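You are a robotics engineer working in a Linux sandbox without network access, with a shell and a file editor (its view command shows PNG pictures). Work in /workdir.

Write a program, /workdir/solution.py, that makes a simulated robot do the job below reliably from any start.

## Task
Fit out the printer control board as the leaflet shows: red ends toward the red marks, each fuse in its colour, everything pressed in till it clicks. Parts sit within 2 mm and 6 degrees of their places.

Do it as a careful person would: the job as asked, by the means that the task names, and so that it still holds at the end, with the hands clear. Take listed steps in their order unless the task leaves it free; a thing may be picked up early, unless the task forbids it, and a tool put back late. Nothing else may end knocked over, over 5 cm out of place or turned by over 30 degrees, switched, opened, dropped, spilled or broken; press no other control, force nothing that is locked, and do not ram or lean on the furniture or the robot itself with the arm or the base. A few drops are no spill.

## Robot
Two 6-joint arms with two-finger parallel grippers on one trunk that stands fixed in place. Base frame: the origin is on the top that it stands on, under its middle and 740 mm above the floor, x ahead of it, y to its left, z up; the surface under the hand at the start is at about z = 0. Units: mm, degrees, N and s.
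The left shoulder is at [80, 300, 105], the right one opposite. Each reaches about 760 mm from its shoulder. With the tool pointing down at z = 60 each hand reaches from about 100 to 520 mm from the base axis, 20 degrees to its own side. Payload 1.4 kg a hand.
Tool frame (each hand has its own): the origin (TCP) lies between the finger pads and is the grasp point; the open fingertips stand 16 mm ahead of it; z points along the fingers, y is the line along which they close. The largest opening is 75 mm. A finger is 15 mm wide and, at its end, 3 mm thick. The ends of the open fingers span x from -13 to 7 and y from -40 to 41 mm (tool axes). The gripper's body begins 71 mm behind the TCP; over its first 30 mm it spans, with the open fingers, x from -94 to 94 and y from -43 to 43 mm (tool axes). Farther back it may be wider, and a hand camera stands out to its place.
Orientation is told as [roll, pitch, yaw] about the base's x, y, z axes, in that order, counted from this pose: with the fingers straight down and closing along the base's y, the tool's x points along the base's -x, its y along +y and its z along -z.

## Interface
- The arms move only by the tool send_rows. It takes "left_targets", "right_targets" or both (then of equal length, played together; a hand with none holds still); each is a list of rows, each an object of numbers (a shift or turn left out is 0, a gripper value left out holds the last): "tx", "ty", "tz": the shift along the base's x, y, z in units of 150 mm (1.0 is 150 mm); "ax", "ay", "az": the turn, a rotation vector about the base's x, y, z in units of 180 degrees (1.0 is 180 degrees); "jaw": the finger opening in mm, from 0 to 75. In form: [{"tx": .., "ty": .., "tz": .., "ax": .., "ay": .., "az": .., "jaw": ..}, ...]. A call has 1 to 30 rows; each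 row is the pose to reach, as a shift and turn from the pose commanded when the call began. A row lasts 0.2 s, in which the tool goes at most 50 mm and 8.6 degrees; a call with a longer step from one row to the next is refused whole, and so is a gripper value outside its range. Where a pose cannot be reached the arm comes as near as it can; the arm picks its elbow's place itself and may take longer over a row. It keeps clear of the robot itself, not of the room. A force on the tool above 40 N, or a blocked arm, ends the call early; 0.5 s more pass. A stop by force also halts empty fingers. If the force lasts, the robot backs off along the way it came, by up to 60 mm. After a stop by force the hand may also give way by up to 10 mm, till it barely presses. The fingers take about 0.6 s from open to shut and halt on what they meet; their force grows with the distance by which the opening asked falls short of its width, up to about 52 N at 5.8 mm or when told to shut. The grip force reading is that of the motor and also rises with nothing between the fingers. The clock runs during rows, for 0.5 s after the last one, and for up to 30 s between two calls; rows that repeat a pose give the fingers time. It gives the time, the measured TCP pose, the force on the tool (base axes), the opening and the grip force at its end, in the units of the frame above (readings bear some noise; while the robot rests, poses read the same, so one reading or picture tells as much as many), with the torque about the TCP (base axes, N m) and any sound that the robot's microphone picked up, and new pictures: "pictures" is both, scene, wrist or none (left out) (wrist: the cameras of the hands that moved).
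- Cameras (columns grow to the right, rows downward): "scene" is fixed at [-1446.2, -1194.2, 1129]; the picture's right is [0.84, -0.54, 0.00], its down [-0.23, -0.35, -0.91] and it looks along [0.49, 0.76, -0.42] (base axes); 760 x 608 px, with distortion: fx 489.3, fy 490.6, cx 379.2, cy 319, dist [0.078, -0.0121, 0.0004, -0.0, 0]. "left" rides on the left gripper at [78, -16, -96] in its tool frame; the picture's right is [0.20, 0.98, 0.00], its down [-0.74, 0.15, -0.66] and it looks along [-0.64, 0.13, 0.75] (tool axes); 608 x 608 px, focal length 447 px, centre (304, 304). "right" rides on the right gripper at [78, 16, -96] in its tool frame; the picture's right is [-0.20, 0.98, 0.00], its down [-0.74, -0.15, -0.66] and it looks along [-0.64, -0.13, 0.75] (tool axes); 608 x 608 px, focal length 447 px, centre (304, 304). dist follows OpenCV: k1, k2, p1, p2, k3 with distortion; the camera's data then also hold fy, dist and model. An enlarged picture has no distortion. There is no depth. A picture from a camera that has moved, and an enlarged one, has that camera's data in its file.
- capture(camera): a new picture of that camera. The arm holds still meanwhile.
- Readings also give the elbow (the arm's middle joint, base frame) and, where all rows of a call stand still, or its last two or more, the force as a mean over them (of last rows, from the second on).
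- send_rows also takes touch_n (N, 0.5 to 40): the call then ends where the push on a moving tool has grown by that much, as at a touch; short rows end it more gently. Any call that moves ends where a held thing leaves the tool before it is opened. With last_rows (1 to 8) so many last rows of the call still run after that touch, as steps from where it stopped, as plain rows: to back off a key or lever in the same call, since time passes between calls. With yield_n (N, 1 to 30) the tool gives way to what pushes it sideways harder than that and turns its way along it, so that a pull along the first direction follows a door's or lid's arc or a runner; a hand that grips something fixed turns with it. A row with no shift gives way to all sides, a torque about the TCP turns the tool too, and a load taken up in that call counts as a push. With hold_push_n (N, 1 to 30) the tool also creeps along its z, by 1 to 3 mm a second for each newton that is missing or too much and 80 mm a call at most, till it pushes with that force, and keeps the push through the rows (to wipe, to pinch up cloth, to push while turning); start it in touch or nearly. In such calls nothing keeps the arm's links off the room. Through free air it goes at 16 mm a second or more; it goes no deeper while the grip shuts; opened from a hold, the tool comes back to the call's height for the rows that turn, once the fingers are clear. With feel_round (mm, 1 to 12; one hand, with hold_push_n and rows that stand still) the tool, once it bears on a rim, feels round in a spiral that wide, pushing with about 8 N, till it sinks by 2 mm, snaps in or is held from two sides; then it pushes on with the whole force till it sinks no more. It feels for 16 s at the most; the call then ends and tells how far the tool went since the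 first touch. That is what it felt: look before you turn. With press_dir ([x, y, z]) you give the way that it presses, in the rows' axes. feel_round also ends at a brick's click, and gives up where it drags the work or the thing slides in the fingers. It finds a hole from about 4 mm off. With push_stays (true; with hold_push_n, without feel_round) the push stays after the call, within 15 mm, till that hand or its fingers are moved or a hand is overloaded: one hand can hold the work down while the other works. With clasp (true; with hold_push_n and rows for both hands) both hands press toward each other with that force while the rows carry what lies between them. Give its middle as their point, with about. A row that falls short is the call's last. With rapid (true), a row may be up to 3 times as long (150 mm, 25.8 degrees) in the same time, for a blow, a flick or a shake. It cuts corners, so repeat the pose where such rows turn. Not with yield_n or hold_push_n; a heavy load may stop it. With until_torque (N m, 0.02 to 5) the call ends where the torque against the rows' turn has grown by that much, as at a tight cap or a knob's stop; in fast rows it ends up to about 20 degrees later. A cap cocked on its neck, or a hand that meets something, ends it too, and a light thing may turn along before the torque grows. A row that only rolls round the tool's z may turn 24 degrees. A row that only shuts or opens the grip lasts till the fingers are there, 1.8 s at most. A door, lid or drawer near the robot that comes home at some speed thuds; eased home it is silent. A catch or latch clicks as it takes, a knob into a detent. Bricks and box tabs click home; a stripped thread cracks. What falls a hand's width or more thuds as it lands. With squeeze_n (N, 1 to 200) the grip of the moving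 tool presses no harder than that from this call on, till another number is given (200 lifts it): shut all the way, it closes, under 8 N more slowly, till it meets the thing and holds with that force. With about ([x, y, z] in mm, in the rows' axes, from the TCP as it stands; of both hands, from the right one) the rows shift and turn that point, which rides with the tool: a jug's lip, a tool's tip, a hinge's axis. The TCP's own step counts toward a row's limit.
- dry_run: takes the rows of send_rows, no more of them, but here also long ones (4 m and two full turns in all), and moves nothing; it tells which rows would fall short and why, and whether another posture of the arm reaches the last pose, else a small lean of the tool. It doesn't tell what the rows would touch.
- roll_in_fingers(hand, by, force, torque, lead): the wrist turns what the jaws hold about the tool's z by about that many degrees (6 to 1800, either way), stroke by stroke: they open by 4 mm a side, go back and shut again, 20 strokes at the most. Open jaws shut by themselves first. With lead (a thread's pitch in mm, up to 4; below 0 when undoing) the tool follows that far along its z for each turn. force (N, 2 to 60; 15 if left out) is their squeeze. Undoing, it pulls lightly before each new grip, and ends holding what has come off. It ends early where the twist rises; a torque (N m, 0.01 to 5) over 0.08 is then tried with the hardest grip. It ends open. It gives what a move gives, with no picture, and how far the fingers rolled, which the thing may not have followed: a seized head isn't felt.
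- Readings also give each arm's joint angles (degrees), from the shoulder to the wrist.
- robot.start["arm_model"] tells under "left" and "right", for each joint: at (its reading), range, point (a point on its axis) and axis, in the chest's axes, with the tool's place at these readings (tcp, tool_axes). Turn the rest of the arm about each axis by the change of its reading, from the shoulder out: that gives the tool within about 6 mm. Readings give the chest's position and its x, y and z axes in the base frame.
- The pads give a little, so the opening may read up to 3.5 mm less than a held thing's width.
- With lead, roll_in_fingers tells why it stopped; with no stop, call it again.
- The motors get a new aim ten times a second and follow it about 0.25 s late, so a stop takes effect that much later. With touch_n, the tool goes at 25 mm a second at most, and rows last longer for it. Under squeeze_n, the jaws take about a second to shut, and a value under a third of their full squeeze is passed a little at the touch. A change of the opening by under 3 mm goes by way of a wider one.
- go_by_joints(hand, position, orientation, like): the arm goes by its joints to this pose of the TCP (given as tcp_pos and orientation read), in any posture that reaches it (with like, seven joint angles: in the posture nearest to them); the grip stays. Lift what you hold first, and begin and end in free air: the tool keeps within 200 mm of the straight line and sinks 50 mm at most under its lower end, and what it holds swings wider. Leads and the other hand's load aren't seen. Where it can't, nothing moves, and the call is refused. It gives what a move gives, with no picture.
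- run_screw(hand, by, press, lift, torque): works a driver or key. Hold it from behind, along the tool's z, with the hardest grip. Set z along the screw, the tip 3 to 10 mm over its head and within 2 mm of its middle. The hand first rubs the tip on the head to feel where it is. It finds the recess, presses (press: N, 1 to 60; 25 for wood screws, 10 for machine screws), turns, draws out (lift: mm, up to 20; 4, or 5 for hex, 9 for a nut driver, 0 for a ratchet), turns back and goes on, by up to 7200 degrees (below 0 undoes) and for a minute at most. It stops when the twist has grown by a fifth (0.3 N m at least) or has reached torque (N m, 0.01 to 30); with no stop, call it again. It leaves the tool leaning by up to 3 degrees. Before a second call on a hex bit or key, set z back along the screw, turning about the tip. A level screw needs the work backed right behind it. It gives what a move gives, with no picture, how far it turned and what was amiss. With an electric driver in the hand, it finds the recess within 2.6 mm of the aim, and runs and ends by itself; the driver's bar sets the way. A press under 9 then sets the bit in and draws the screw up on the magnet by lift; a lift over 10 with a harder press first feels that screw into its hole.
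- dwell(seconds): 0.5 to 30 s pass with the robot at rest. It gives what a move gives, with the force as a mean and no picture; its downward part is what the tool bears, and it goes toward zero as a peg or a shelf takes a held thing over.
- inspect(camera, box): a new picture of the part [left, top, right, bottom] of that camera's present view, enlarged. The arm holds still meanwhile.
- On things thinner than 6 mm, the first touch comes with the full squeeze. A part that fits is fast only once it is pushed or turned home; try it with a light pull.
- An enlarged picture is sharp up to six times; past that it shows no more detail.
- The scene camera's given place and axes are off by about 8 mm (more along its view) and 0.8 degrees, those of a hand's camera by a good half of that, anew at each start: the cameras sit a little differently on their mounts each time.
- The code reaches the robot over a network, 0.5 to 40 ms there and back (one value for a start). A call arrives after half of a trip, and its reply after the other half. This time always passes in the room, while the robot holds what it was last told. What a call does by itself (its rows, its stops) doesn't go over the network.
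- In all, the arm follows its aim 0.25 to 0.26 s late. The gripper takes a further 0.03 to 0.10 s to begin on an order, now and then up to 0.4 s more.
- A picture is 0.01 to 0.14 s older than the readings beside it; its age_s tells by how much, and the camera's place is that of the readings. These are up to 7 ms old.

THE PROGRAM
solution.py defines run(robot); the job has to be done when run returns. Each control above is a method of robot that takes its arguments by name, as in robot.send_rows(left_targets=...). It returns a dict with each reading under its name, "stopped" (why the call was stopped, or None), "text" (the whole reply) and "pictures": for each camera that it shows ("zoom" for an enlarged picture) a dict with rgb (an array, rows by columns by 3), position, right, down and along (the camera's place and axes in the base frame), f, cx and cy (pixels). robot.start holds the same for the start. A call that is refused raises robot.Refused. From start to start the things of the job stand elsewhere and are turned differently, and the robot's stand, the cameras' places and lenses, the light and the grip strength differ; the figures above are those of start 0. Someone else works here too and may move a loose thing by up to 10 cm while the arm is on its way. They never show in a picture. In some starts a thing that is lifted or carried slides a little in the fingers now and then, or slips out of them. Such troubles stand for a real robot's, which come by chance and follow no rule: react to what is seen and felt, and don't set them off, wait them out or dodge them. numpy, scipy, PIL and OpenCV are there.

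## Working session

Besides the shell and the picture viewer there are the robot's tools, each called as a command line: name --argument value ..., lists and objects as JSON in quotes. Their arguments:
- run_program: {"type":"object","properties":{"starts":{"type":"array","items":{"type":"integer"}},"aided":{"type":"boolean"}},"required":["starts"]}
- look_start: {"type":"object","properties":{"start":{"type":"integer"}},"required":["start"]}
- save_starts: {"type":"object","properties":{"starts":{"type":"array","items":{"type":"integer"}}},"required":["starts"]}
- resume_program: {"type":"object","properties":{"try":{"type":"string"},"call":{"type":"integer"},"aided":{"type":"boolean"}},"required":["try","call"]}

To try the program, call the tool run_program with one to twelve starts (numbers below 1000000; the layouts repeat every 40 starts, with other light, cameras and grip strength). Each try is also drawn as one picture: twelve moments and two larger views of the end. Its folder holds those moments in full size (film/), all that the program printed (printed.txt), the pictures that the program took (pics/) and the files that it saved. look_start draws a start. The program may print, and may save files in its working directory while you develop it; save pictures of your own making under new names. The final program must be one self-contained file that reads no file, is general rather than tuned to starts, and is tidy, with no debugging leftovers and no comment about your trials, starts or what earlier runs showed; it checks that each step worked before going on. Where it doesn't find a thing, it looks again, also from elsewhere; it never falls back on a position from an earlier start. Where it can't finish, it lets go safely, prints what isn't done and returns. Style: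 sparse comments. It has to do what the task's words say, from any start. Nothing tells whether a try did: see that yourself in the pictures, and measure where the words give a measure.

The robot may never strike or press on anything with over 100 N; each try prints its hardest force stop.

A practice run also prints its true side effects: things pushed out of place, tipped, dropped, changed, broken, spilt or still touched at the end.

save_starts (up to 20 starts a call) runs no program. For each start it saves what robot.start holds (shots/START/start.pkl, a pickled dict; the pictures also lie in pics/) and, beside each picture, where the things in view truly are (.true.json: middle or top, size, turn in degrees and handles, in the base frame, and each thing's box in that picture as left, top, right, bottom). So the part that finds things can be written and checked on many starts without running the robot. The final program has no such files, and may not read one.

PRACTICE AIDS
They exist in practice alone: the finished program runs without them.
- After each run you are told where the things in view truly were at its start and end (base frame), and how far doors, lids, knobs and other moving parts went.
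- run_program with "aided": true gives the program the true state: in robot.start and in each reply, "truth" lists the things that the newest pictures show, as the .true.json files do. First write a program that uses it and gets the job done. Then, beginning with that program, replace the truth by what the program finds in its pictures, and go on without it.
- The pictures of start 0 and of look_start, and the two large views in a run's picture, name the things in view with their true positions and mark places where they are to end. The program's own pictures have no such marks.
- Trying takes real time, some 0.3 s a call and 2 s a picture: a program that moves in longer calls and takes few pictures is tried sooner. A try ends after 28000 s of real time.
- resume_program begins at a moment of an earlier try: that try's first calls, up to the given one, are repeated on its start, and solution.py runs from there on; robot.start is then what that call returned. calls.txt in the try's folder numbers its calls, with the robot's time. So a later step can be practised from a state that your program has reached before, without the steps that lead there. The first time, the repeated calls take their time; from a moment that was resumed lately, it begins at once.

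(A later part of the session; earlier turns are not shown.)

```bash
cd /workdir && cat src/j_job.py
```

```text
# ---------------------------------------------------------------- the job

SURVEY = np.array([[-15, -15, 105, 85, 45, 70], [-15, 0, 90, 85, 45, 70], [15, 15, 60, 85, 62, 110],
                   [30, -45, 105, 85, 75, 110], [-45, -30, 120, 55, 45, 110], [-60, 0, 90, 70, 45, 110],
                   [-60, -30, 90, 85, 75, 110], [-75, -30, 120, 85, 75, 110], [0, -45, 120, 85, 135, -110],
                   [0, 0, 90, 85, 135, -110]], float)
Held = namedtuple("Held", "kind grip T")


class Setback(Exception):
    """A step that didn't work out."""


def insist(worked, trouble):
    if not worked:
        raise Setback(trouble)


def hover(arm, T):
    """The joint readings for a pose well above and behind a working pose."""
    way = Z - T[:3, 2]
    for height in np.linspace(max(45, 105 - T[2, 3]), 20, 5):
        q, margin = arm.solve(eased(arm, shifted(T, way * height / max(way[2], 1))))
        if margin > 1:
            break
    return q.clip(LOW + 1, HIGH - 1)


def squared(T, grip):
    """A part's pose in the tool frame, squared up and centred as shut fingers leave it."""
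    middle = apply(T @ grip, 12 * Z)
    return shifted(turned(T, turn_onto(T[:3, :3] @ grip[:3, 1], Y), middle), -middle[1] * Y)


def close_up(arm, kind, T, slack):
    return arm.look() if kind.large else arm.zoom(apply(T, kind.shape.centre), kind.shape.radius + slack)


class Job:
    def __init__(self, robot):
        self.arms = [Arm(robot, "left"), Arm(robot, "right")]
        self.kinds, self.world = make_kinds(), World()
        self.lost, self.tried, self.steps = [], [], []

    def other(self, arm):
        return self.arms[arm is self.arms[0]]

    # ------------------------------------------------------------ getting about

    def travel(self, arm, q, opening=None, alone=True):
        other = self.other(arm)
        if alone:
            self.park(other)
        stops = find_way(arm, q, self.world.solids() + body(other), max(arm.opening, opening or 0))
        insist(arm.swing(stops, jaw=opening), "the arm was stopped on its way")

    def park(self, arm):
        if np.abs(arm.angles - PARK).max() > 5:
            self.travel(arm, PARK, alone=False)

    def face(self, point, distance, earlier):
        """Turn a camera on a point, from another side than the earlier ones. Gives its arm."""
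        solids, options = self.world.solids(), []
        for scale in (1, 1.3, 0.75, 1.7):
            for arm in self.arms:
                q, ways = viewpoints(arm, point, scale * distance, solids)
                cost = np.abs(q - arm.angles).max(1) / 120 + 4 * np.abs(ways[:, 2] + 0.87) + 3 * bool(arm.held)
                cost += (np.abs(self.other(arm).angles - PARK).max() > 5) + 0.1 * np.maximum(q[:, 1] - 40, 0)
                cost += sum(4 * ramp(ways @ way, 0.6, 1) for way in earlier)
                options += [(c, arm, *rest) for c, *rest in zip(cost, q, ways)]
            if options:
                _, arm, q, way = min(options, key=lambda option: option[0])
                self.travel(arm, q, None if arm.held else 75)
                earlier.append(way)
                return arm
        return None

    def picture(self, arm):
        """A wide picture, without what the hand holds."""
        pic = arm.look()
        if arm.held:
            pic.hide(arm.held.kind.shape, arm.T @ arm.held.T)
        return pic

    # ------------------------------------------------------------ finding things

    def survey(self):
        pics = []
        for arm in self.arms:
            for q in SURVEY:
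                insist(arm.swing([q], jaw=75), "the arm was stopped while looking round")
                pics.append(arm.look())
            insist(arm.swing([PARK]), "the arm was stopped while looking round")
        return pics

    def get_bearings(self):
        world = self.world
        for arm in self.arms:
            arm.swing([PARK])
        pics = self.survey()
        for arm in self.arms:
            own = [pic for pic in pics if pic.arm is arm]
            arm.balance = white_balance(own)
            arm.seat, _ = find_mount(own, arm.seat, arm.opening)
            arm.adjust(np.zeros(9))
        board = spot_board(pics, 4)
        insist(board is not None, "the board isn't to be seen")
        world.board, world.leaflet, world.trays = level(board), spot_leaflet(pics), spot_trays(pics)
        log("rough board", world.board[:2, 3], heading(world.board), "leaflet", world.leaflet[:2, 3])  #dbg
        first = world.board
        for _ in range(3):
            world.board, misses = calibrate(self.arms, self.board_views(), world.board)
            log("calibrated", world.board[:2, 3], heading(world.board), misses, *(a.errors for a in self.arms))  #dbg
            if misses.max() < 4:
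                break
            self.find_board()
        self.take_stock(pics if gap(first, world.board)[0] < 30 else None)

    def board_views(self):
        """Sights of the board from widely different postures of both arms."""
        world, views = self.world, []
        for arm in self.arms:
            visited, board = [], None
            for _ in range(6):
                centre = apply(world.board, PCB * Z)
                q = np.vstack([viewpoints(arm, centre, far, world.solids(), 38)[0] for far in (230, 300)])
                if not len(q):
                    break
                apart = np.linalg.norm((q[:, None] - (visited or [q.mean(0)])) * [2, 1, 1, 1, 1, 0.5], axis=2)
                visited.append(q[apart.min(1).argmax()])
                self.travel(arm, visited[-1], 75)
                pic = arm.look()
                board = spot_board([pic], 4)
                if board is not None:
                    T, spread, found = refined(BOARD, pic, board, (1.5, 1.2, 1), 20, 10)
                    log("view", arm.name, visited[-1], T[:3, 3], heading(T), found)  #dbg
                    views.append((pic, pic.back @ T, spread))
                    if gap(level(T), world.board)[0] > 35:
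                        world.board = level(T)
                pic.trim()
        insist(len(views) > 3, "the board isn't to be seen")
        return views

    def find_board(self):
        """Look for the board where it was, and then round about."""
        world, earlier = self.world, []
        start = aim = apply(world.board, PCB * Z)
        for turn in range(0, 720, 90):
            arm = self.face(aim, 300, earlier)
            if arm:
                pic = self.picture(arm)
                sight = self.board_in([pic])
                if sight.found > 0.72:
                    world.board = level(sight.T)
                    return
                board = spot_board([pic], shape=world.shape)
                log("find board", aim, None if board is None else board[:3, 3])  #dbg
                if board is not None:
                    world.board, aimed, aim = level(board), aim, apply(level(board), PCB * Z)
                    if np.linalg.norm(aim - aimed) < 10:
                        return
                    continue
            aim = start + rot(turn * Z) @ (90 * X)
        raise Setback("the board isn't to be seen")

    def take_stock(self, pics=None):
        """Find all loose parts afresh."""
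        if pics is None:
            for arm in self.arms:
                self.park(arm)
            pics = self.survey()
        world = self.world
        world.leaflet, world.trays, world.things = spot_leaflet(pics), spot_trays(pics), []
        world.note(pics)
        log("leaflet", world.leaflet[:2, 3], heading(world.leaflet), "trays", [T[:2, 3] for T in world.trays])  #dbg
        self.identify_all()

    def search(self, point):
        """Look round a point for things that aren't known."""
        earlier, pics = [], []
        for _ in range(2):
            arm = self.face(point, 320, earlier)
            pics += [self.picture(arm)] if arm else []
        self.world.note(pics)
        self.identify_all()

    def identify_all(self):
        world = self.world
        log("candidates", [(t.point[:2].round(), t.colours) for t in world.things if not t.kind])  #dbg
        while unknown := [thing for thing in world.things if not thing.kind]:
            thing = max(unknown, key=lambda t: (TEAL in t.colours, t.point[1]))
            self.identify(thing)
            log("identified", thing.point, thing.kind and (thing.kind.name, thing.sight.T[2, :3], heading(thing.sight.T), thing.sight.found))  #dbg
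            twins = [t for t in world.things if t.kind is thing.kind and np.linalg.norm(t.point - thing.point) < 12]
            if not thing.kind or len(twins) > 1:
                world.things.remove(thing)

    def identify(self, thing):
        """Tell a thing's kind and pose from close by, from up to three sides."""
        world = self.world
        kinds = [kind for kind in self.kinds if kind.colour in thing.colours and world.free_seats(kind)]
        large, earlier, best = TEAL in thing.colours, [], None
        for _ in range(3 * bool(kinds)):
            arm = self.face(thing.point, 320 if large else 190, earlier)
            if not arm:
                break
            pic = arm.look() if large else arm.zoom(thing.point, 38)
            point = nearest_patch(pic, thing.point, thing.colours, world.known())
            if point is None:
                break
            if abs(rim(world.trays, point)[0]) < 50 and not large:
                wider = arm.zoom(point, 85)
                world.trays = [tray_in(wider, T) for T in world.trays]
            result = recognise(kinds, pic, point, world.floor(point), 45 if large else 9)
            log("recognise", point, result and (result[0].name, result[1].found))  #dbg
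            if result and (best is None or result[1].found > best[1].found):
                best, thing.trays = result, world.trays
                thing.seen(*best)
            if best and best[1].found > 0.75:
                break

    def watch(self, arm, thing, slack):
        """Bring the sight of a loose part up to date."""
        kind, pic = thing.kind, close_up(arm, thing.kind, thing.sight.T, slack)
        sight, share = follow(pic, kind, thing.sight, slack)
        there = sight.found > (0.45 if share > 0.25 else 0.6)
        if there and sight.found < 0.72 and not kind.large:
            rival = recognise([kind], pic, apply(sight.T, kind.shape.centre), self.world.floor(thing.point), slack)
            there = not (rival and rival[1].found > sight.found + 0.15 and gap(rival[1].T, sight.T)[1] > 15
                         and abs(rival[1].T[2, 2] - sight.T[2, 2]) > 0.2)
        if not there:
            self.world.things.remove(thing)
            self.lost.append((thing.point, kind))
        insist(there, f"the {kind.name} is no longer as it was")
        thing.seen(kind, sight)

    # ------------------------------------------------------------ holding

    def grasp(self, arm, kind, g, T):
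        """Shut the fingers on a part."""
        arm.jaws(0)
        log("grasp", kind.name, arm.opening, kind.widths[g], offset(T @ kind.grips[g], arm.T, 16 * Z))  #dbg
        widest = np.ptp(kind.shape.corners @ kind.grips[g, :3, 1])
        if not max(0.7, kind.widths[g] - 4.5) < arm.opening < widest + 1:
            arm.jaws(max(arm.opening, kind.widths[g]) + 6)
            return False
        arm.held, self.steps = Held(kind, g, squared(inv(arm.T) @ T, kind.grips[g])), []
        return True

    def check_hold(self, arm, pic=None):
        """Measure how the part sits in the fingers. Tells whether that is much as it was."""
        kind, g, T = arm.held
        insist(arm.opening > 0.7, f"the {kind.name} has slipped out")
        pic = pic or close_up(arm, kind, arm.T @ T, 8)
        prior, axes = arm.T @ squared(T, kind.grips[g]), arm.T[:3, :3]
        askew = max(0.3, abs(arm.opening + 0.9 - kind.widths[g]) / 2)

        def measured(start, slide):
            spread = doubt(prior, (slide, askew, slide), (0.9 + askew, 3 * slide, 0.7 + askew), axes)
            return Sight(*fit(kind.shape, start, [pic], kind.reaches, prior, spread))

        sight = max(measured(prior, 2), measured(arm.T @ T, 2), key=lambda s: s.found)
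        if sight.found < 0.62:
            patch = Patch(pic, kind.shape, apply(prior, kind.shape.centre), 10)
            tilted = [turned(prior, rot(lean * axes[:, 1]), apply(arm.T, 12 * Z)) for lean in range(-60, 61, 10)]
            starts = [start for _, _, start in sorted(map(patch.slide, tilted), key=lambda t: -t[0])[:4]]
            rival = max((measured(start, 6) for start in starts), key=lambda s: s.found)
            sight = rival if rival.found > sight.found + 0.15 and rival.found > 0.6 else sight
        log("hold", kind.name, arm.opening, offset(inv(T), inv(sight.T) @ arm.T, 16 * Z), sight.found, show=(pic, kind.shape, sight.T))  #dbg
        if sight.found > 0.4:
            arm.held = Held(kind, g, inv(arm.T) @ sight.T)
        far, turn = gap(T, arm.held.T)
        return far < 3.5 and turn < 10

    def release(self, arm, spare):
        held, arm.held = arm.held, None
        arm.jaws(max(held.kind.widths[held.grip], arm.opening + 1) + spare)

    def withdraw(self, arm):
        arm.line(raised(arm.T, 14))
        arm.line(arm.tool(hover(arm, raised(arm.T, -14))))

    # ------------------------------------------------------------ the steps

    def pick(self, kind):
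        """Take up the part of a kind that is easiest to get seated."""
        world, options = self.world, []
        for thing in [t for t in world.things if t.kind is kind]:
            failures = [cost for point, cost in self.tried if np.linalg.norm(point - thing.point) < 12]
            options.append((thing, picking(self.arms, kind, thing.sight.T, world.solids(thing)) + sum(failures), failures))
        thing, start, failures = min(options, key=lambda option: option[1].min())
        best = np.isfinite(start.min()) and Routes(world, self.arms, kind, world.solids(thing)).best(start)
        if (not best or len(failures) % 3 == 2) and not kind.large:
            self.tried.append((thing.point, 0))
            return self.dislodge(thing)
        insist(best, f"no way to take the {kind.name}")
        arm, g = self.arms[best[0]], best[1]
        self.tried.append((thing.point, 3 * np.outer([a is arm for a in self.arms], kind.alike(g))))
        log("PICK", kind.name, thing.point, arm.name, g, kind.widths[g], start[best], (thing.sight.T @ kind.grips[g])[:3, 2])  #dbg

        def goal(height):
            return raised(thing.sight.T @ kind.grips[g], height)

        self.travel(arm, hover(arm, goal(0)), kind.widths[g] + 8)
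        self.watch(arm, thing, 10)
        insist(arm.solve(goal(14))[1] > 0 and arm.line(goal(17), touch_n=18), "the hand met something on its way down")
        self.watch(arm, thing, 4)
        arm.settle(goal(14), 1.0)
        arm.line(goal(-5 * kind.shallow[g]), step=5, touch_n=10)
        self.watch(arm, thing, 3)
        miss = offset(goal(0), arm.T, 16 * Z)[:3]
        log("down", miss, arm.stopped)  #dbg
        insist(arm.T[2, 3] - goal(0)[2, 3] < 3.5, "the fingers didn't get round the part")
        if not kind.shallow[g]:
            arm.settle(goal(0), 1.5, 0 * Z)
        insist(self.grasp(arm, kind, g, thing.sight.T), f"the fingers missed the {kind.name}")
        world.things.remove(thing)
        self.tried.pop()
        outside, way = rim(thing.trays, thing.point)
        if 0 < outside < 18:  # it may reach under the lip
            arm.line(shifted(arm.T, 8 * way + Z))
        self.withdraw(arm)

    def dislodge(self, thing):
        """Drag a part out of a tight spot."""
        kind, solids = thing.kind, self.world.solids(thing)
        plan = dragging(self.arms, thing, solids)
        insist(plan, f"no way to take the {kind.name}")
        arm, T, opening, shift = plan
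        log("DRAG", kind.name, thing.point, arm.name, T[:3, 2], opening, shift)  #dbg
        first = thing.point

        def goal(height):
            return shifted(T, thing.point - first + height * Z)

        self.travel(arm, hover(arm, T), opening)
        self.watch(arm, thing, 10)
        insist(arm.line(goal(17), touch_n=18), "the hand met something on its way down")
        self.watch(arm, thing, 4)
        arm.settle(goal(14), 1.0)
        arm.line(goal(0 if opening else -6), step=4, touch_n=8)
        log("down", offset(goal(0), arm.T, 16 * Z)[:3], arm.stopped)  #dbg
        insist(arm.T[2, 3] - goal(0)[2, 3] < 4, f"the fingers didn't get down to the {kind.name}")
        if opening:
            arm.jaws(0)
            arm.line(shifted(arm.T, shift + 2 * Z), step=5)
            arm.line(shifted(goal(0), shift), step=3, touch_n=8)
            arm.jaws(opening)
        else:
            arm.line(shifted(arm.T, shift), step=3, hold_push_n=5, press_dir=[0, 0, -1])
        log("dragged", (arm.T - goal(0))[:3, 3], arm.opening, arm.force)  #dbg
        self.withdraw(arm)
        self.world.things.remove(thing)
        self.world.things.append(Thing(thing.point + shift, [kind.colour]))
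        self.identify_all()

    def carry_on(self, arm):
        """Take the next step with the part in the hand."""
        self.check_hold(arm)
        routes = Routes(self.world, self.arms, arm.held.kind, self.world.solids(), arm.held, self.steps)
        start = np.full(routes.value.shape, np.inf)
        start[self.arms.index(arm), -1] = 0
        best = routes.best(start)
        if not best:
            self.let_go(arm)
        insist(best, "there was no way on with the part in the hand")
        step, target = routes.steps[best]
        self.steps.append(step)
        log("STEP", step, arm.name, routes.value[best], target if step == "pass" else target[:3, 3])  #dbg
        {"seat": self.seat, "put": self.put, "pass": self.hand_over}[step](arm, target)

    def put(self, arm, T):
        """Set the part down for another grip."""
        kind = arm.held.kind
        self.travel(arm, hover(arm, T @ inv(arm.held.T)))
        self.check_hold(arm)
        goal = T @ inv(arm.held.T)
        insist(arm.solve(goal)[1] > 0 and arm.line(raised(goal, 6), touch_n=18), "the place isn't free")
        arm.line(raised(goal, -9), step=3, touch_n=8)
        log("put", arm.T[2, 3] - goal[2, 3], arm.stopped)  #dbg
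        insist(arm.opening > 0.7, f"the {kind.name} has slipped out")
        T = arm.T @ arm.held.T
        self.release(arm, 8)
        thing = Thing(None, [kind.colour])
        thing.seen(kind, Sight(T, doubt(T, 2, 5), 1.0))
        self.world.things.append(thing)
        self.withdraw(arm)

    def let_go(self, arm):
        T = lodging(self.world, arm, self.world.solids())
        insist(T is not None, "there is no room to put a part down")
        self.put(arm, T)

    def hand_over(self, giver, g):
        kind, taker = giver.held.kind, self.other(giver)
        grip = kind.grips[g]
        T = meeting(self.world, giver, inv(giver.held.T), taker, grip, self.world.solids())
        insist(T is not None, f"no place to pass the {kind.name}")
        self.travel(giver, giver.solve(T @ inv(giver.held.T))[0])
        self.travel(taker, taker.solve(T @ grip @ pose(p=-50 * Z))[0], kind.widths[g] + 9, alone=False)
        taken = self.check_hold(giver) and self.take(taker, kind, g, giver.T @ giver.held.T)
        if taken:
            self.release(giver, 6)
        leaver = giver if taken else taker
        leaver.line(leaver.T @ pose(p=-50 * Z), step=10)
        self.park(leaver)
        insist(taken, f"the other hand didn't get the {kind.name}")

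    def take(self, arm, kind, g, T):
        """Close in on a part that the other hand holds out, and grip it."""
        sight, grip = Sight(T, doubt(T, 3.5, 1.5), 1.0), kind.grips[g]
        for slack, back, tolerance in ((11, 20, 2.0), (4, 14, 0.8)):
            sight, _ = follow(close_up(arm, kind, sight.T, slack), kind, sight, slack)
            if not (sight.found > 0.4 and arm.settle(sight.T @ grip @ pose(p=-back * Z), tolerance, arm.T[:3, 2])):
                return False
        return (arm.line(sight.T @ grip, step=5, touch_n=10) and arm.settle(sight.T @ grip, 1.2, 0 * Z)
                and self.grasp(arm, kind, g, sight.T))

    def board_in(self, pics, sight=None, slack=3.0):
        """The board in pictures, near an earlier sight of it or else near where it is taken to be."""
        sight = sight or Sight(self.world.board, np.zeros((6, 6)), 1.0)
        reaches = (6, 4, 3, 2, 1.5, 1) if slack > 2 else (2, 1.5, 1, 0.7)
        spread = sight.spread + doubt(sight.T, slack, slack / 3)
        new = Sight(*fit(self.world.shape, sight.T, pics, reaches, sight.T, spread))
        log("board", offset(sight.T, new.T, BOARD.centre), new.found, show=(pics[-1], self.world.shape, new.T))  #dbg
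        return new

    def seat(self, arm, seat):
        """Press the part into its seat till it clicks."""
        kind, world = arm.held.kind, self.world
        board, shift = Sight(world.board, np.zeros((6, 6)), 1.0), np.zeros(3)

        def goal(height):
            return shifted(board.T @ seat @ inv(arm.held.T), shift + height * Z)

        def take_aim(slack):
            nonlocal board
            pics = [arm.look()] + ([] if kind.large else [close_up(arm, kind, arm.T @ arm.held.T, 14)])
            self.check_hold(arm, pics[-1])
            for pic in pics:
                pic.hide(kind.shape, arm.T @ arm.held.T)
            sight = self.board_in(pics, board, slack)
            insist(sight.found > 0.45 or kind.large, "the board is no longer where it was")
            board = sight if sight.found > 0.45 else board
            insist(arm.solve(goal(0))[1] > 0, "the seat is out of reach with this grip")

        aside = -60 * np.sign(arm.mount[1, 3]) * Y * kind.large  # so that the camera sees past the part
        self.travel(arm, hover(arm, goal(0) @ pose(p=aside)))
        if not self.check_hold(arm):
            return
        board = self.board_in([self.picture(arm)])
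        insist(board.found > 0.55, "the board is no longer where it was")
        world.board = level(board.T)
        if kind.large:
            self.travel(arm, hover(arm, goal(0)))
        insist(arm.line(goal(kind.depth + 6), touch_n=18), "the hand met something on its way down")
        arm.clicked = False
        for slack in (1.0, 1.5, 1.5):
            take_aim(slack)
            insist(arm.settle(goal(kind.depth + 2), 0.6), "the hand was stopped over the seat")
            log("aim", offset(goal(kind.depth + 2), arm.T, 16 * Z))  #dbg
            arm.line(goal(-7), step=4, touch_n=10)
            log("pushed", "click" * arm.clicked, (arm.T - goal(0))[:3, 3], arm.force)  #dbg
            deeper = goal(kind.depth)[2, 3] - arm.T[2, 3]
            if not arm.clicked:
                arm.press(20, feel_round=5)
                log("felt", "click" * arm.clicked, (arm.T - goal(0))[:3, 3], arm.force)  #dbg
            if arm.clicked:
                break
            # It stands on the rim, so the height tells how far its distance from the camera was misjudged.
            ray = arm.T[:3, :3] @ (arm.held.T - arm.mount)[:3, 3]
            shift = np.clip(deeper, -4, 4) * ray / max(-ray[2], 80) * (not shift.any())
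            arm.line(raised(arm.T, max(goal(kind.depth + 5)[2, 3] - arm.T[2, 3], 5)))
        insist(arm.clicked, f"the {kind.name} doesn't go in")
        arm.press(12)
        log("home", (arm.T - goal(0))[:3, 3], arm.force)  #dbg
        self.release(arm, 5)
        world.set_seated(world.seated + [(kind, seat)])
        self.withdraw(arm)
        self.confirm(arm, board, kind, seat)

    def confirm(self, arm, board, kind, seat):
        """See that a part is in its seat, if need be from elsewhere."""
        world, earlier = self.world, []
        for _ in range(3):
            pic = close_up(arm, kind, board.T @ seat, 30)
            T = self.board_in([pic], board, 2.5).T @ seat
            sight = refined(kind.shape, pic, T, kind.reaches[2:], 1.0, 2)
            log("confirm", offset(T, sight.T, kind.shape.centre), sight.found, show=(pic, kind.shape, sight.T))  #dbg
            if sight.found > 0.45 and gap(sight.T, T)[0] < 3 and gap(sight.T, T)[1] < 6:
                return
            self.find_board()
            arm = self.face(apply(world.board @ seat, kind.shape.centre), 300 if kind.large else 190, earlier) or arm
            board = self.board_in([self.picture(arm)])
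        world.set_seated(world.seated[:-1])
        self.lost.append((apply(board.T @ seat, kind.shape.centre), kind))
        raise Setback(f"the {kind.name} hasn't stayed in its seat")

    def get_clear(self):
        """Note what has slipped out of the fingers, and lift the hands."""
        for arm in self.arms:
            if arm.held:
                arm.jaws(0)
            if arm.held and arm.opening < 0.7:
                self.lost.append((apply(arm.T @ arm.held.T, arm.held.kind.shape.centre) * [1, 1, 0], arm.held.kind))
                arm.held = None
            if arm.T[2, 3] < 100:
                self.withdraw(arm)

    def recover(self):
        """Find again, after a setback, what may have moved."""
        self.get_clear()
        self.find_board()
        while self.lost:
            point, kind = self.lost.pop()
            point = np.r_[point[:2], self.world.floor(point) + 10]
            self.world.things.append(Thing(point, [kind.colour]))
            self.search(point)

    def fit_out(self, kind):
        """Seat all parts of a kind. Tells whether that worked."""
        patience, shaken, self.tried = 12 + 3 * len(kind.seats), False, []
        patience = 6 + len(kind.seats)  #dbg
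        for _ in range(10 + 10 * len(kind.seats)):
            if not self.world.free_seats(kind) or patience < 0:
                break
            try:
                if shaken:
                    self.recover()
                shaken = False
                holders = [arm for arm in self.arms if arm.held]
                if holders:
                    self.carry_on(holders[0])
                elif any(thing.kind is kind for thing in self.world.things):
                    self.pick(kind)
                else:
                    patience -= 3
                    self.take_stock()
            except Setback as trouble:
                log("SETBACK", trouble, [a.stopped for a in self.arms])  #dbg
                patience, shaken = patience - 1, True
        return not self.world.free_seats(kind)

    def finish(self):
        """Put down what is held, and take the hands away."""
        for _ in range(4):
            try:
                self.get_clear()
                for arm in self.arms:
                    if arm.held:
                        self.let_go(arm)
                for arm in self.arms:
                    self.park(arm)
                return
            except Setback as trouble:
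                print(trouble)


def run(robot):
    robot = Recorder(robot)  #dbg
    job = Job(robot)
    JOB.append(job)  #dbg
    try:
        job.get_bearings()
        for kind in job.kinds:
            if not (job.fit_out(kind) or go_on(job)):  #dbg
                break  #dbg
            continue  #dbg
            if not job.fit_out(kind):
                break
    except Setback as trouble:
        print(trouble)
    job.finish()
    left = [kind.name for kind in job.kinds for _ in job.world.free_seats(kind)]
    print("Not fitted: " + ", ".join(left) if left else "All parts are fitted.")
```

```bash
cd /workdir && cat src/h_world.py src/i_plan.py
```

```text
# ---------------------------------------------------------------- what stands on the bench

TRAY_FLOOR = 6.0
TRUNK = [block((-55, -50, 0), (52, 50, 50)), block((-120, -36, 0), (36, 36, 700))] + [
    block((15, 300 * s - 45, 0), (105, 300 * s + 45, 150)) for s in SIDES]


def rim(trays, point):
    """How far a point lies outside the lip of the nearest tray, and the way out."""
    options = []
    for T in trays:
        p = apply(inv(T), point)
        k = (np.abs(p) - TRAY.high)[:2].argmax()
        options.append((abs(p[k]) - TRAY.high[k], np.sign(p[k]) * T[:3, k]))
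    return min(options, key=lambda option: option[0], default=(np.inf, X))


class Thing:
    """A loose part. Once seen from close by, it has a kind, a pose, and the trays as they showed beside it."""

    def __init__(self, point, colours):
        self.point, self.colours, self.kind, self.sight, self.trays = point, set(colours), None, None, []

    def seen(self, kind, sight):
        self.kind, self.sight, self.point = kind, sight, apply(sight.T, kind.shape.centre)

    def solids(self):
        if self.kind:
            return blocks(self.kind.boxes if self.kind.large else self.kind.bounds, self.sight.T, 2.5)
        x, y, _ = self.point
        reach, height = (100, 55) if TEAL in self.colours else (15, 30)
        return [block((x - reach, y - reach, 0), (x + reach, y + reach, height))]


class World:
    def __init__(self):
        self.board, self.leaflet, self.trays, self.things = None, None, [], []
        self.seated, self.shape = [], BOARD

    def free_seats(self, kind):
        taken = [T[:3, 3] for other, T in self.seated if other is kind]
        return [seat for seat in kind.seats if all(np.linalg.norm(seat[:3, 3] - p) > 1 for p in taken)]

    def set_seated(self, seated):
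        """Note which parts sit on the board; they become part of its shape."""
        self.seated = seated
        self.shape = Shape(board_boxes() + [(*apply(T, b[:3]), *b[3:]) for kind, T in seated for b in kind.boxes], 1.5)

    def floor(self, point):
        if (np.abs(apply(inv(self.board), point)[:2]) < [105, 55]).all():
            return PCB + 4
        return TRAY_FLOOR * (rim(self.trays, point)[0] < 0)

    def stand(self):
        """The leaflet on its stand."""
        wedge = block((-5, -218, 0), (300, 218, 275))
        wedge[5] = [-np.sin(LEAN), 0, np.cos(LEAN), -6]
        return wedge @ inv(self.leaflet)

    def solids(self, without=None):
        """Everything in the way. Beyond the things of the job the bench is taken to be cluttered."""
        places = [T[:3, 3] + s * 145 * Y for T in self.trays for s in SIDES] + [t.point for t in self.things if t.kind]
        ys = [p[1] for p in places] + [-300, 300]
        solids = [block((-999, -1500, -99), (1500, 1500, 0)), self.stand(),
                  block((self.leaflet[0, 3] + 190, -1500, 0), (1500, 1500, 999)),
                  block((-999, max(ys) + 95, 0), (999, 1500, 60)), block((-999, -1500, 0), (999, min(ys) - 95, 80))]
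        solids += TRUNK + blocks([box(NONE, (76, 204, 4), 0, 60, 300 * s) for s in SIDES])
        for T in without and without.trays or self.trays:
            rims = [box(PINK, (4, 290, 13), 0, s * 108) for s in SIDES] + [box(PINK, (220, 4, 13), 0, y=s * 143) for s in SIDES]
            nests = [box(PINK, (24, w, 11), 0, -50, 100 - 50 * k) for k, w in enumerate((8, 8, 14, 14, 26))]
            if T[1, 3] > self.board[1, 3]:
                nests = [box(PINK, (24, 24, 11), 0, 45 - 90 * (k % 2), 90 - 45 * k) for k in range(5)]
            solids += blocks([box(PINK, (220, 290, TRAY_FLOOR), 0)], T) + blocks(rims + nests, T, 1.5)
        solids += blocks([box(NONE, (215, 115, PCB - 1), 0)], self.board, 2.5)
        solids += blocks([b for b in board_boxes() if b[5] > 0.5], self.board)
        for kind, T in self.seated:
            solids += blocks(kind.boxes if kind.large else kind.bounds, self.board @ T)
        return solids + [solid for thing in self.things if thing is not without for solid in thing.solids()]

    def known(self):
        """The large shapes with their poses."""
        return [(self.shape, self.board)] + [(t.kind.shape, t.sight.T) for t in self.things if t.kind and t.kind.large]

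    def note(self, pics):
        """Add the coloured patches in pictures that are no known thing."""
        groups = []
        for pic in pics:
            patches = list(loose_patches(pic, self.known()))
            patches += [(point, {TEAL}) for _, area, point in blobs(pic, coloured(pic, TEAL), 30)
                        if area > 700 and self.floor(point) < PCB]
            for point, colours in patches:
                ray = point + np.linspace(0, 0.6, 12)[:, None] * (pic.T[:3, 3] - point)
                if point[0] < 40 or distances(ray, [self.stand()]).min() < 2:
                    continue
                near = [g for g in groups if (TEAL in g[0][1]) == (TEAL in colours)
                        and np.linalg.norm(g[0][0] - point) < (200 if TEAL in colours else 24)]
                if near:
                    near[0].append((point, colours))
                else:
                    groups.append([(point, colours)])
            pic.trim()
        for group in groups:
            thing = Thing(np.mean([p for p, _ in group], 0), set.union(*(c for _, c in group)))
            reach = 100 if TEAL in thing.colours else 20
            if not any((TEAL in t.colours) == (TEAL in thing.colours) and np.linalg.norm((t.point - thing.point)[:2]) < reach
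                       for t in self.things):
                self.things.append(thing)


# ---------------------------------------------------------------- planning

RANDOM = np.random.default_rng(0)
PARK = np.array([-35.0, -25, 100, 80, 90, 0])
LEANS = np.array([rot(lean * rot(way * Z) @ X) @ rot(yaw * Z) @ DOWN for lean in (0, 14, 28, 42)
                  for way in range(0, 360, 45 if lean else 360) for yaw in range(0, 360, 15)])


def raised(T, height):
    return shifted(T, height * Z)


def eased(arm, T):
    """The pose, leant toward or away from the arm's base as little as it takes to be in reach."""
    axis = np.cross(unit(T[:3, 3] - arm.base), Z)
    options = np.array([turned(T, rot(axis * lean), T[:3, 3]) for lean in sorted(range(-30, 50, 2), key=abs)])
    return options[np.minimum(arm.solve(options)[1], 2).argmax()]


def body(arm):
    """The solids of an arm as it stands."""
    T, places = links(arm.side, arm.angles + arm.offsets)
    solids = hand_solids(T, arm.opening, arm.opening)
    for a, b in zip(places, places[1:]):
        solids.append(block((-45, -45, -45), (45, 45, np.linalg.norm(b - a) + 45)) @ inv(pose(turn_onto(Z, b - a), a)))
    return solids


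def room(arm, q, solids, opening):
    """The clearance of an arm and what it holds, for rows of joint readings."""
    T, places = links(arm.side, q + arm.offsets)
    load = np.zeros((0, 5))
    if arm.held:
        shape = arm.held.kind.shape
        grid = itertools.product(*(np.linspace(a, b, int((b - a) / 25) + 2) for a, b in zip(shape.low, shape.high)))
        load = np.array([[*apply(arm.held.T, p), 0, 0] for p in grid])
    return clearance(np.hstack([hand_spheres(T, opening, load), link_spheres(places)]), solids)


def detours(arm, q):
    """Postures by way of which an arm may leave another one, or come to it."""
    T = arm.tool(q)
    back = T @ pose(p=-70 * Z)
    options = [arm.solve(eased(arm, P)) for P in (raised(T, 50), raised(T, 110), back, raised(back, 80))]
    return [np.r_[np.clip(q[0], -60, 25), PARK[1:5], q[5]]] + [k for k, margin in options if margin > 0]


def find_way(arm, goal, solids, opening):
    """The stops on a clear way by the joints to a goal."""
    ends = np.array([arm.angles, goal])
    tips, free = arm.tool(ends)[:, :3, 3], room(arm, ends, solids, opening)

    def lack(a, b):
        q = np.linspace(a, b, int(np.abs(b - a).max() / 3) + 2)
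        away = np.linalg.norm(arm.tool(q)[:, None, :3, 3] - tips, axis=2)
        wanted = np.minimum((free + 0.15 * away).min(1), 20) - 1.5
        return max((wanted - room(arm, q, solids, opening)).max(), -arm.margin(q).min(), 0)

    knots = np.vstack([ends] + [detours(arm, q) for q in ends])
    cost, checked = 30 + np.abs(knots[:, None] - knots).max(2), set()
    while True:
        before, way = dijkstra(cost, indices=0, return_predecessors=True)[1], [1]
        while way[0]:
            way.insert(0, before[way[0]])
        fresh = set(zip(way, way[1:])) - checked
        if not fresh:
            log("way", way, [lack(*knots[[i, j]]) for i, j in zip(way, way[1:])]) if sum(cost[i, j] - 30 - np.abs(knots[i] - knots[j]).max() for i, j in zip(way, way[1:])) > 300 else 0  #dbg
            return knots[way[1:]]
        for i, j in fresh:
            cost[i, j] += 100 * lack(knots[i], knots[j])
        checked |= fresh


def viewpoints(arm, point, distance, solids, spare=20):
    """Joint readings from which the camera has a clear view of a point, and the ways in which it then looks."""
    T = pose(LEANS, point - LEANS @ apply(arm.mount, distance * unit(np.array([0, -0.28, 1]))))
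    q, margin = arm.solve(T)
    eyes = (T @ arm.mount)[:, :3, 3]
    ok = (margin > 5) & (q[:, 1] > -50) & (q[:, 2] < 145) & (eyes[:, 2] - point[2] > 0.7 * distance)
    q, eyes = q[ok], eyes[ok]
    line = point + np.linspace(30 / distance, 1, 12)[:, None] * (eyes - point)[:, None]
    screens = np.array(solids)[distances(point, solids)[:, 0] > 0]
    ok = (room(arm, q, solids, 75) > spare) & (clearance(np.dstack([line, np.full(line.shape[:2], 6)]), screens) > 0)
    return q[ok], unit(point - eyes[ok])


def strain(arm, T, opening, stroke, solids, slack=0.0, pinch=False):
    """The cost of tool poses that are entered by a stroke from above; infinite if out of reach or blocked.

    The tips may stop short by a slack. For a pinch, nothing may lie between the fingers either."""
    cost = np.full(len(T), np.inf)
    k = np.flatnonzero((T[:, 2, 2] < -0.6) & (np.abs(T[:, 2, 1]) < 0.65))
    q, margin = arm.solve(T[k])
    margin = np.minimum(margin, arm.solve(raised(T[k], stroke))[1])
    ok = margin > 1.5
    k, q, margin = k[ok], q[ok], margin[ok]
    hand = hand_spheres(raised(T, np.reshape(slack, (-1, 1)))[k], opening[k], BETWEEN[:None if pinch else 0])
    spheres = np.hstack([hand, link_spheres(links(arm.side, q)[1])])
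    free = clearance(spheres, solids, 5)
    cramped = 5 * ramp(clearance(spheres[:, spheres[0, :, 3] > 10] if len(k) else spheres, TRUNK, 24), 24, 10)
    cramped += 3 * ramp(q[:, 2], 138, 152) + ramp(margin, 10, 1.5) + ramp(free, 2.5, 0)
    cost[k] = np.where(free > 0, cramped + 3 * T[k, 2, 1] ** 2, np.inf)
    return cost


def screened(arm, T, point, solids):
    """For tool poses, whether something close to a point hides it from the camera."""
    ways = unit((T @ arm.mount)[:, :3, 3] - point)
    line = point + ways[:, None] * np.arange(8, 45, 4)[:, None]
    return clearance(np.dstack([line, np.zeros(line.shape[:2])]), solids, 1) < 0


def picking(arms, kind, T, solids):
    """The cost of taking a part up, by arm and grip."""
    tools, point = T @ kind.grips, apply(T, kind.shape.centre)
    return np.array([strain(arm, tools, kind.widths + 8, 14, solids, 2.5 * kind.shallow, not kind.large)
                     + kind.costs + 2.5 * screened(arm, tools, point, solids) for arm in arms])


def dragging(arms, thing, solids):
    """How to drag a part to where it can be gripped: arm, tool pose, opening and shift; or None.

    A flat part is dragged under the shut fingertips, any other one between them at whatever angle."""
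    kind, point = thing.kind, thing.point
    corners = apply(thing.sight.T, kind.shape.corners).reshape(-1, 3)
    low, high = corners[:, 2].min(), corners[:, 2].max()
    if high - low < 9:
        tip = apply(thing.sight.T, [0, 0, 11.5]) + 2 * Z
        opening, dislike = np.zeros(len(LEANS)), 8 * (1 + LEANS[:, 2, 2])
    else:
        tip = point + (high - 9 - point[2]) * Z
        body = corners[corners[:, 2] > tip[2] - 5]
        opening = 2 * np.abs((body - tip) @ LEANS[:, :, 1].T).max(0) + 8
        dislike = 20 * LEANS[:, 2, 1] ** 2 + opening / 8
    T = pose(LEANS, tip - 16 * LEANS[:, :, 2])
    start = np.array([strain(arm, T, opening, 14, solids, 2, True) + dislike + 2.5 * screened(arm, T, point, solids)
                      for arm in arms])
    outline, options = np.c_[corners[:, :2], np.full(len(corners), low + 5)], []
    for shift in (rot(way * Z) @ X * far for way in range(0, 360, 20) for far in (24, 50)):
        swept = np.vstack([outline + unit(shift) * far for far in np.arange(12, np.linalg.norm(shift) + 5, 4)])
        if distances(swept, solids).min() > 0:
            cost = picking(arms, kind, shifted(thing.sight.T, shift), solids).min() + np.linalg.norm(shift) / 40
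            for a, arm in enumerate(arms):
                k = np.argsort(start[a])[:30]
                total = cost + start[a, k] + strain(arm, shifted(T[k], shift), opening[k], 14, solids, 2)
                options.append((total.min(), arm, T[k[total.argmin()]], opening[k[total.argmin()]], shift))
    best = min(options, key=lambda option: option[0], default=[np.inf])
    return best[1:] if np.isfinite(best[0]) else None


def free_spots(world, solids):
    """Clear places on the mat or in a tray, those between the arms first."""
    points = np.array([[x, y, world.floor(np.array([x, y, 0.0]))] for x in range(140, 460, 20) for y in range(-340, 341, 20)])
    points = points[points[:, 2] < PCB]
    ring = np.array([[r * np.cos(a), r * np.sin(a), 4] for r in (8, 19, 30) for a in np.radians(range(0, 360, 30))])
    flat = distances(points[:, None] + ring, solids).min(0).reshape(len(points), -1).min(1) > 2
    points = points[flat]
    merit = np.minimum(distances(points + 45 * Z, solids).min(0), 45) - 0.05 * np.hypot(points[:, 0] - 280, points[:, 1])
    spots = []
    for point in points[np.argsort(-merit)]:
        if len(spots) < 12 and all(np.linalg.norm(point - other) > 75 for other in spots):
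            spots.append(point)
    return spots


class Routes:
    """For each arm and grip of a part, the cost of getting it seated and the next step on that way.

    The steps are to seat it, to pass it to the other hand, or to put it down for a new grip. A part
    that is in the hand adds its true grip, last in the row; the steps that failed with it cost more."""

    def __init__(self, world, arms, kind, solids, held=None, failed=()):
        self.world, self.arms, self.kind, self.solids, self.held, self.failed = world, arms, kind, solids, held, failed
        self.grips, self.widths, self.costs, self.shallow = kind.grips, kind.widths, kind.costs, kind.shallow
        if held:
            self.grips, self.widths = np.vstack([kind.grips, [inv(held.T)]]), np.r_[kind.widths, kind.widths[held.grip]]
            self.costs, self.shallow = np.r_[kind.costs, kind.costs[held.grip]], np.r_[kind.shallow, kind.shallow[held.grip]]
        self.value = np.full((2, len(self.grips)), np.inf)
        self.steps = np.empty(self.value.shape, object)
        unsteady = 12 * self.shallow + 6 * (self.grips[:, 2, 2] > -0.77)
        for seat in (seat @ turn for seat in world.free_seats(kind) for turn in kind.turns):
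            cost = [strain(arm, world.board @ seat @ self.grips, self.widths + 5, kind.depth + 5, solids) for arm in arms]
            self.offer("seat", cost + self.costs + unsteady, lambda a, g: seat)

    def offer(self, step, cost, target):
        cost[:, -1] += self.failed.count(step) * (3 + RANDOM.random())
        for a, g in zip(*np.nonzero(cost < self.value)):
            self.value[a, g], self.steps[a, g] = cost[a, g], (step, target(a, g))

    @cached_property
    def stations(self):
        """Poses in which the part could be put down, and the cost of each arm and grip there."""
        kind, places, costs = self.kind, [], []
        for spot in free_spots(self.world, self.solids):
            T = np.array([resting(kind.shape, down, yaw, spot[2], spot) for down in kind.rests for yaw in range(0, 360, 30)])
            if kind.large:
                line = np.c_[np.linspace(-90, 90, 10), np.zeros(10), np.full(10, 32)]
                T = T[clearance(np.array([np.c_[apply(P, line), np.full(10, 30)] for P in T]), self.solids) > 0]
            tools, n = (T[:, None] @ self.grips).reshape(-1, 4, 4), len(T)
            cost = [strain(arm, tools, np.tile(self.widths + 8, n), 14, self.solids, 2.5 * np.tile(self.shallow, n))
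                    for arm in self.arms]
            places += list(T)
            costs.append(np.reshape(cost, (2, n, len(self.grips))))
        places = np.reshape(places, (-1, 4, 4))
        return places, np.concatenate(costs, 1) + (places[:, 2, 2] < 0.9)[:, None]

    def by_table(self):
        places, costs = self.stations
        if len(places):
            again = (costs + (self.costs + self.value)[:, None])[..., :len(self.kind.grips)].min((0, 2))
            total = costs + again[:, None] + 4
            total += self.failed.count("put") * RANDOM.random(len(places))[:, None]
            self.offer("put", total.min(1), lambda a, g: places[total[a, :, g].argmin()])

    def by_hand(self):
        passes = self.kind.passes
        if self.held:
            passes = np.vstack([passes, self.kind.passing(self.grips[-1], self.widths[-1])])
        total = passes + self.value[::-1, None, :passes.shape[1]] + 6
        total += self.failed.count("pass") * RANDOM.random(passes.shape[1])
        self.offer("pass", total.min(2), lambda a, g: total[a, g].argmin())

    def best(self, start):
        """The index of the cheapest whole way, given the costs of starting by arm and grip; or None."""
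        for widen, enough in ((self.by_table, 4.5), (self.by_hand, 6.5), (self.by_table, 10), (self.by_hand, 12)):
            if (start + self.value).min() < enough:
                break
            widen()
        total = start + self.value
        return np.unravel_index(total.argmin(), total.shape) if np.isfinite(total.min()) else None


def lodging(world, arm, solids):
    """A pose in which the part in a hand can be let go, however it then falls; or None."""
    shape, options = arm.held.kind.shape, []
    for spot in free_spots(world, solids):
        T = pose(LEANS, spot) @ arm.held.T
        T = shifted(T, (spot - T[:, :3, :3] @ shape.centre - T[:, :3, 3]) * [1, 1, 0])
        T = raised(T, spot[2] - (shape.corners.reshape(-1, 3) @ T[:, 2, :3].T + T[:, 2, 3]).min(0)[:, None])
        tools = T @ inv(arm.held.T)
        cost = strain(arm, tools, np.full(len(T), arm.opening + 9), 14, solids, 3) - 3 * np.abs(T[:, 2, :3]).max(1)
        k = np.argsort(cost)[:40]
        cost = cost[k] + 9 * (room(arm, arm.solve(raised(tools[k], 3))[0], solids, arm.opening) < 0)
        options.append((cost.min(), T[k[cost.argmin()]]))
    cost, T = min(options, key=lambda option: option[0], default=(np.inf, None))
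    return T if np.isfinite(cost) else None


def meeting(world, giver, given, taker, taken, solids):
    """A pose of a part in the air at which two arms can both hold it by their grips; or None."""
    F = pose(Rotation.random(40000, RANDOM).as_matrix(), RANDOM.uniform([200, -200, 80], [420, 200, 240], (40000, 3)))
    F = F[((F @ given)[:, 2, 2] < 0.3) & ((F @ taken)[:, 2, 2] < 0.3)]
    hands, back = ((giver, given), (taker, taken)), pose(p=-50 * Z)
    margin = np.min([arm.solve(F @ grip @ step)[1] for arm, grip in hands for step in (np.eye(4), back)], 0)
    over = (np.abs(apply(inv(world.board), F[:, :3, 3])[:, :2]) < [125, 75]).all(1)
    merit = np.minimum(margin, 25) - 0.1 * F[:, 2, 3] - 8 * over
    for k in [k for k in np.argsort(-merit) if margin[k] > 4][:400]:
        q = [arm.solve(np.array([F[k] @ grip, F[k] @ grip @ back]))[0] for arm, grip in hands]
        a, b = (link_spheres(links(arm.side, angles[:1])[1])[0, :, :3] for (arm, _), angles in zip(hands, q))
        if (np.linalg.norm(a[:, None] - b, axis=2).min() > 150
                and min(room(arm, angles, solids, 35).min() for (arm, _), angles in zip(hands, q)) > 25):
            return F[k]
    return None
```

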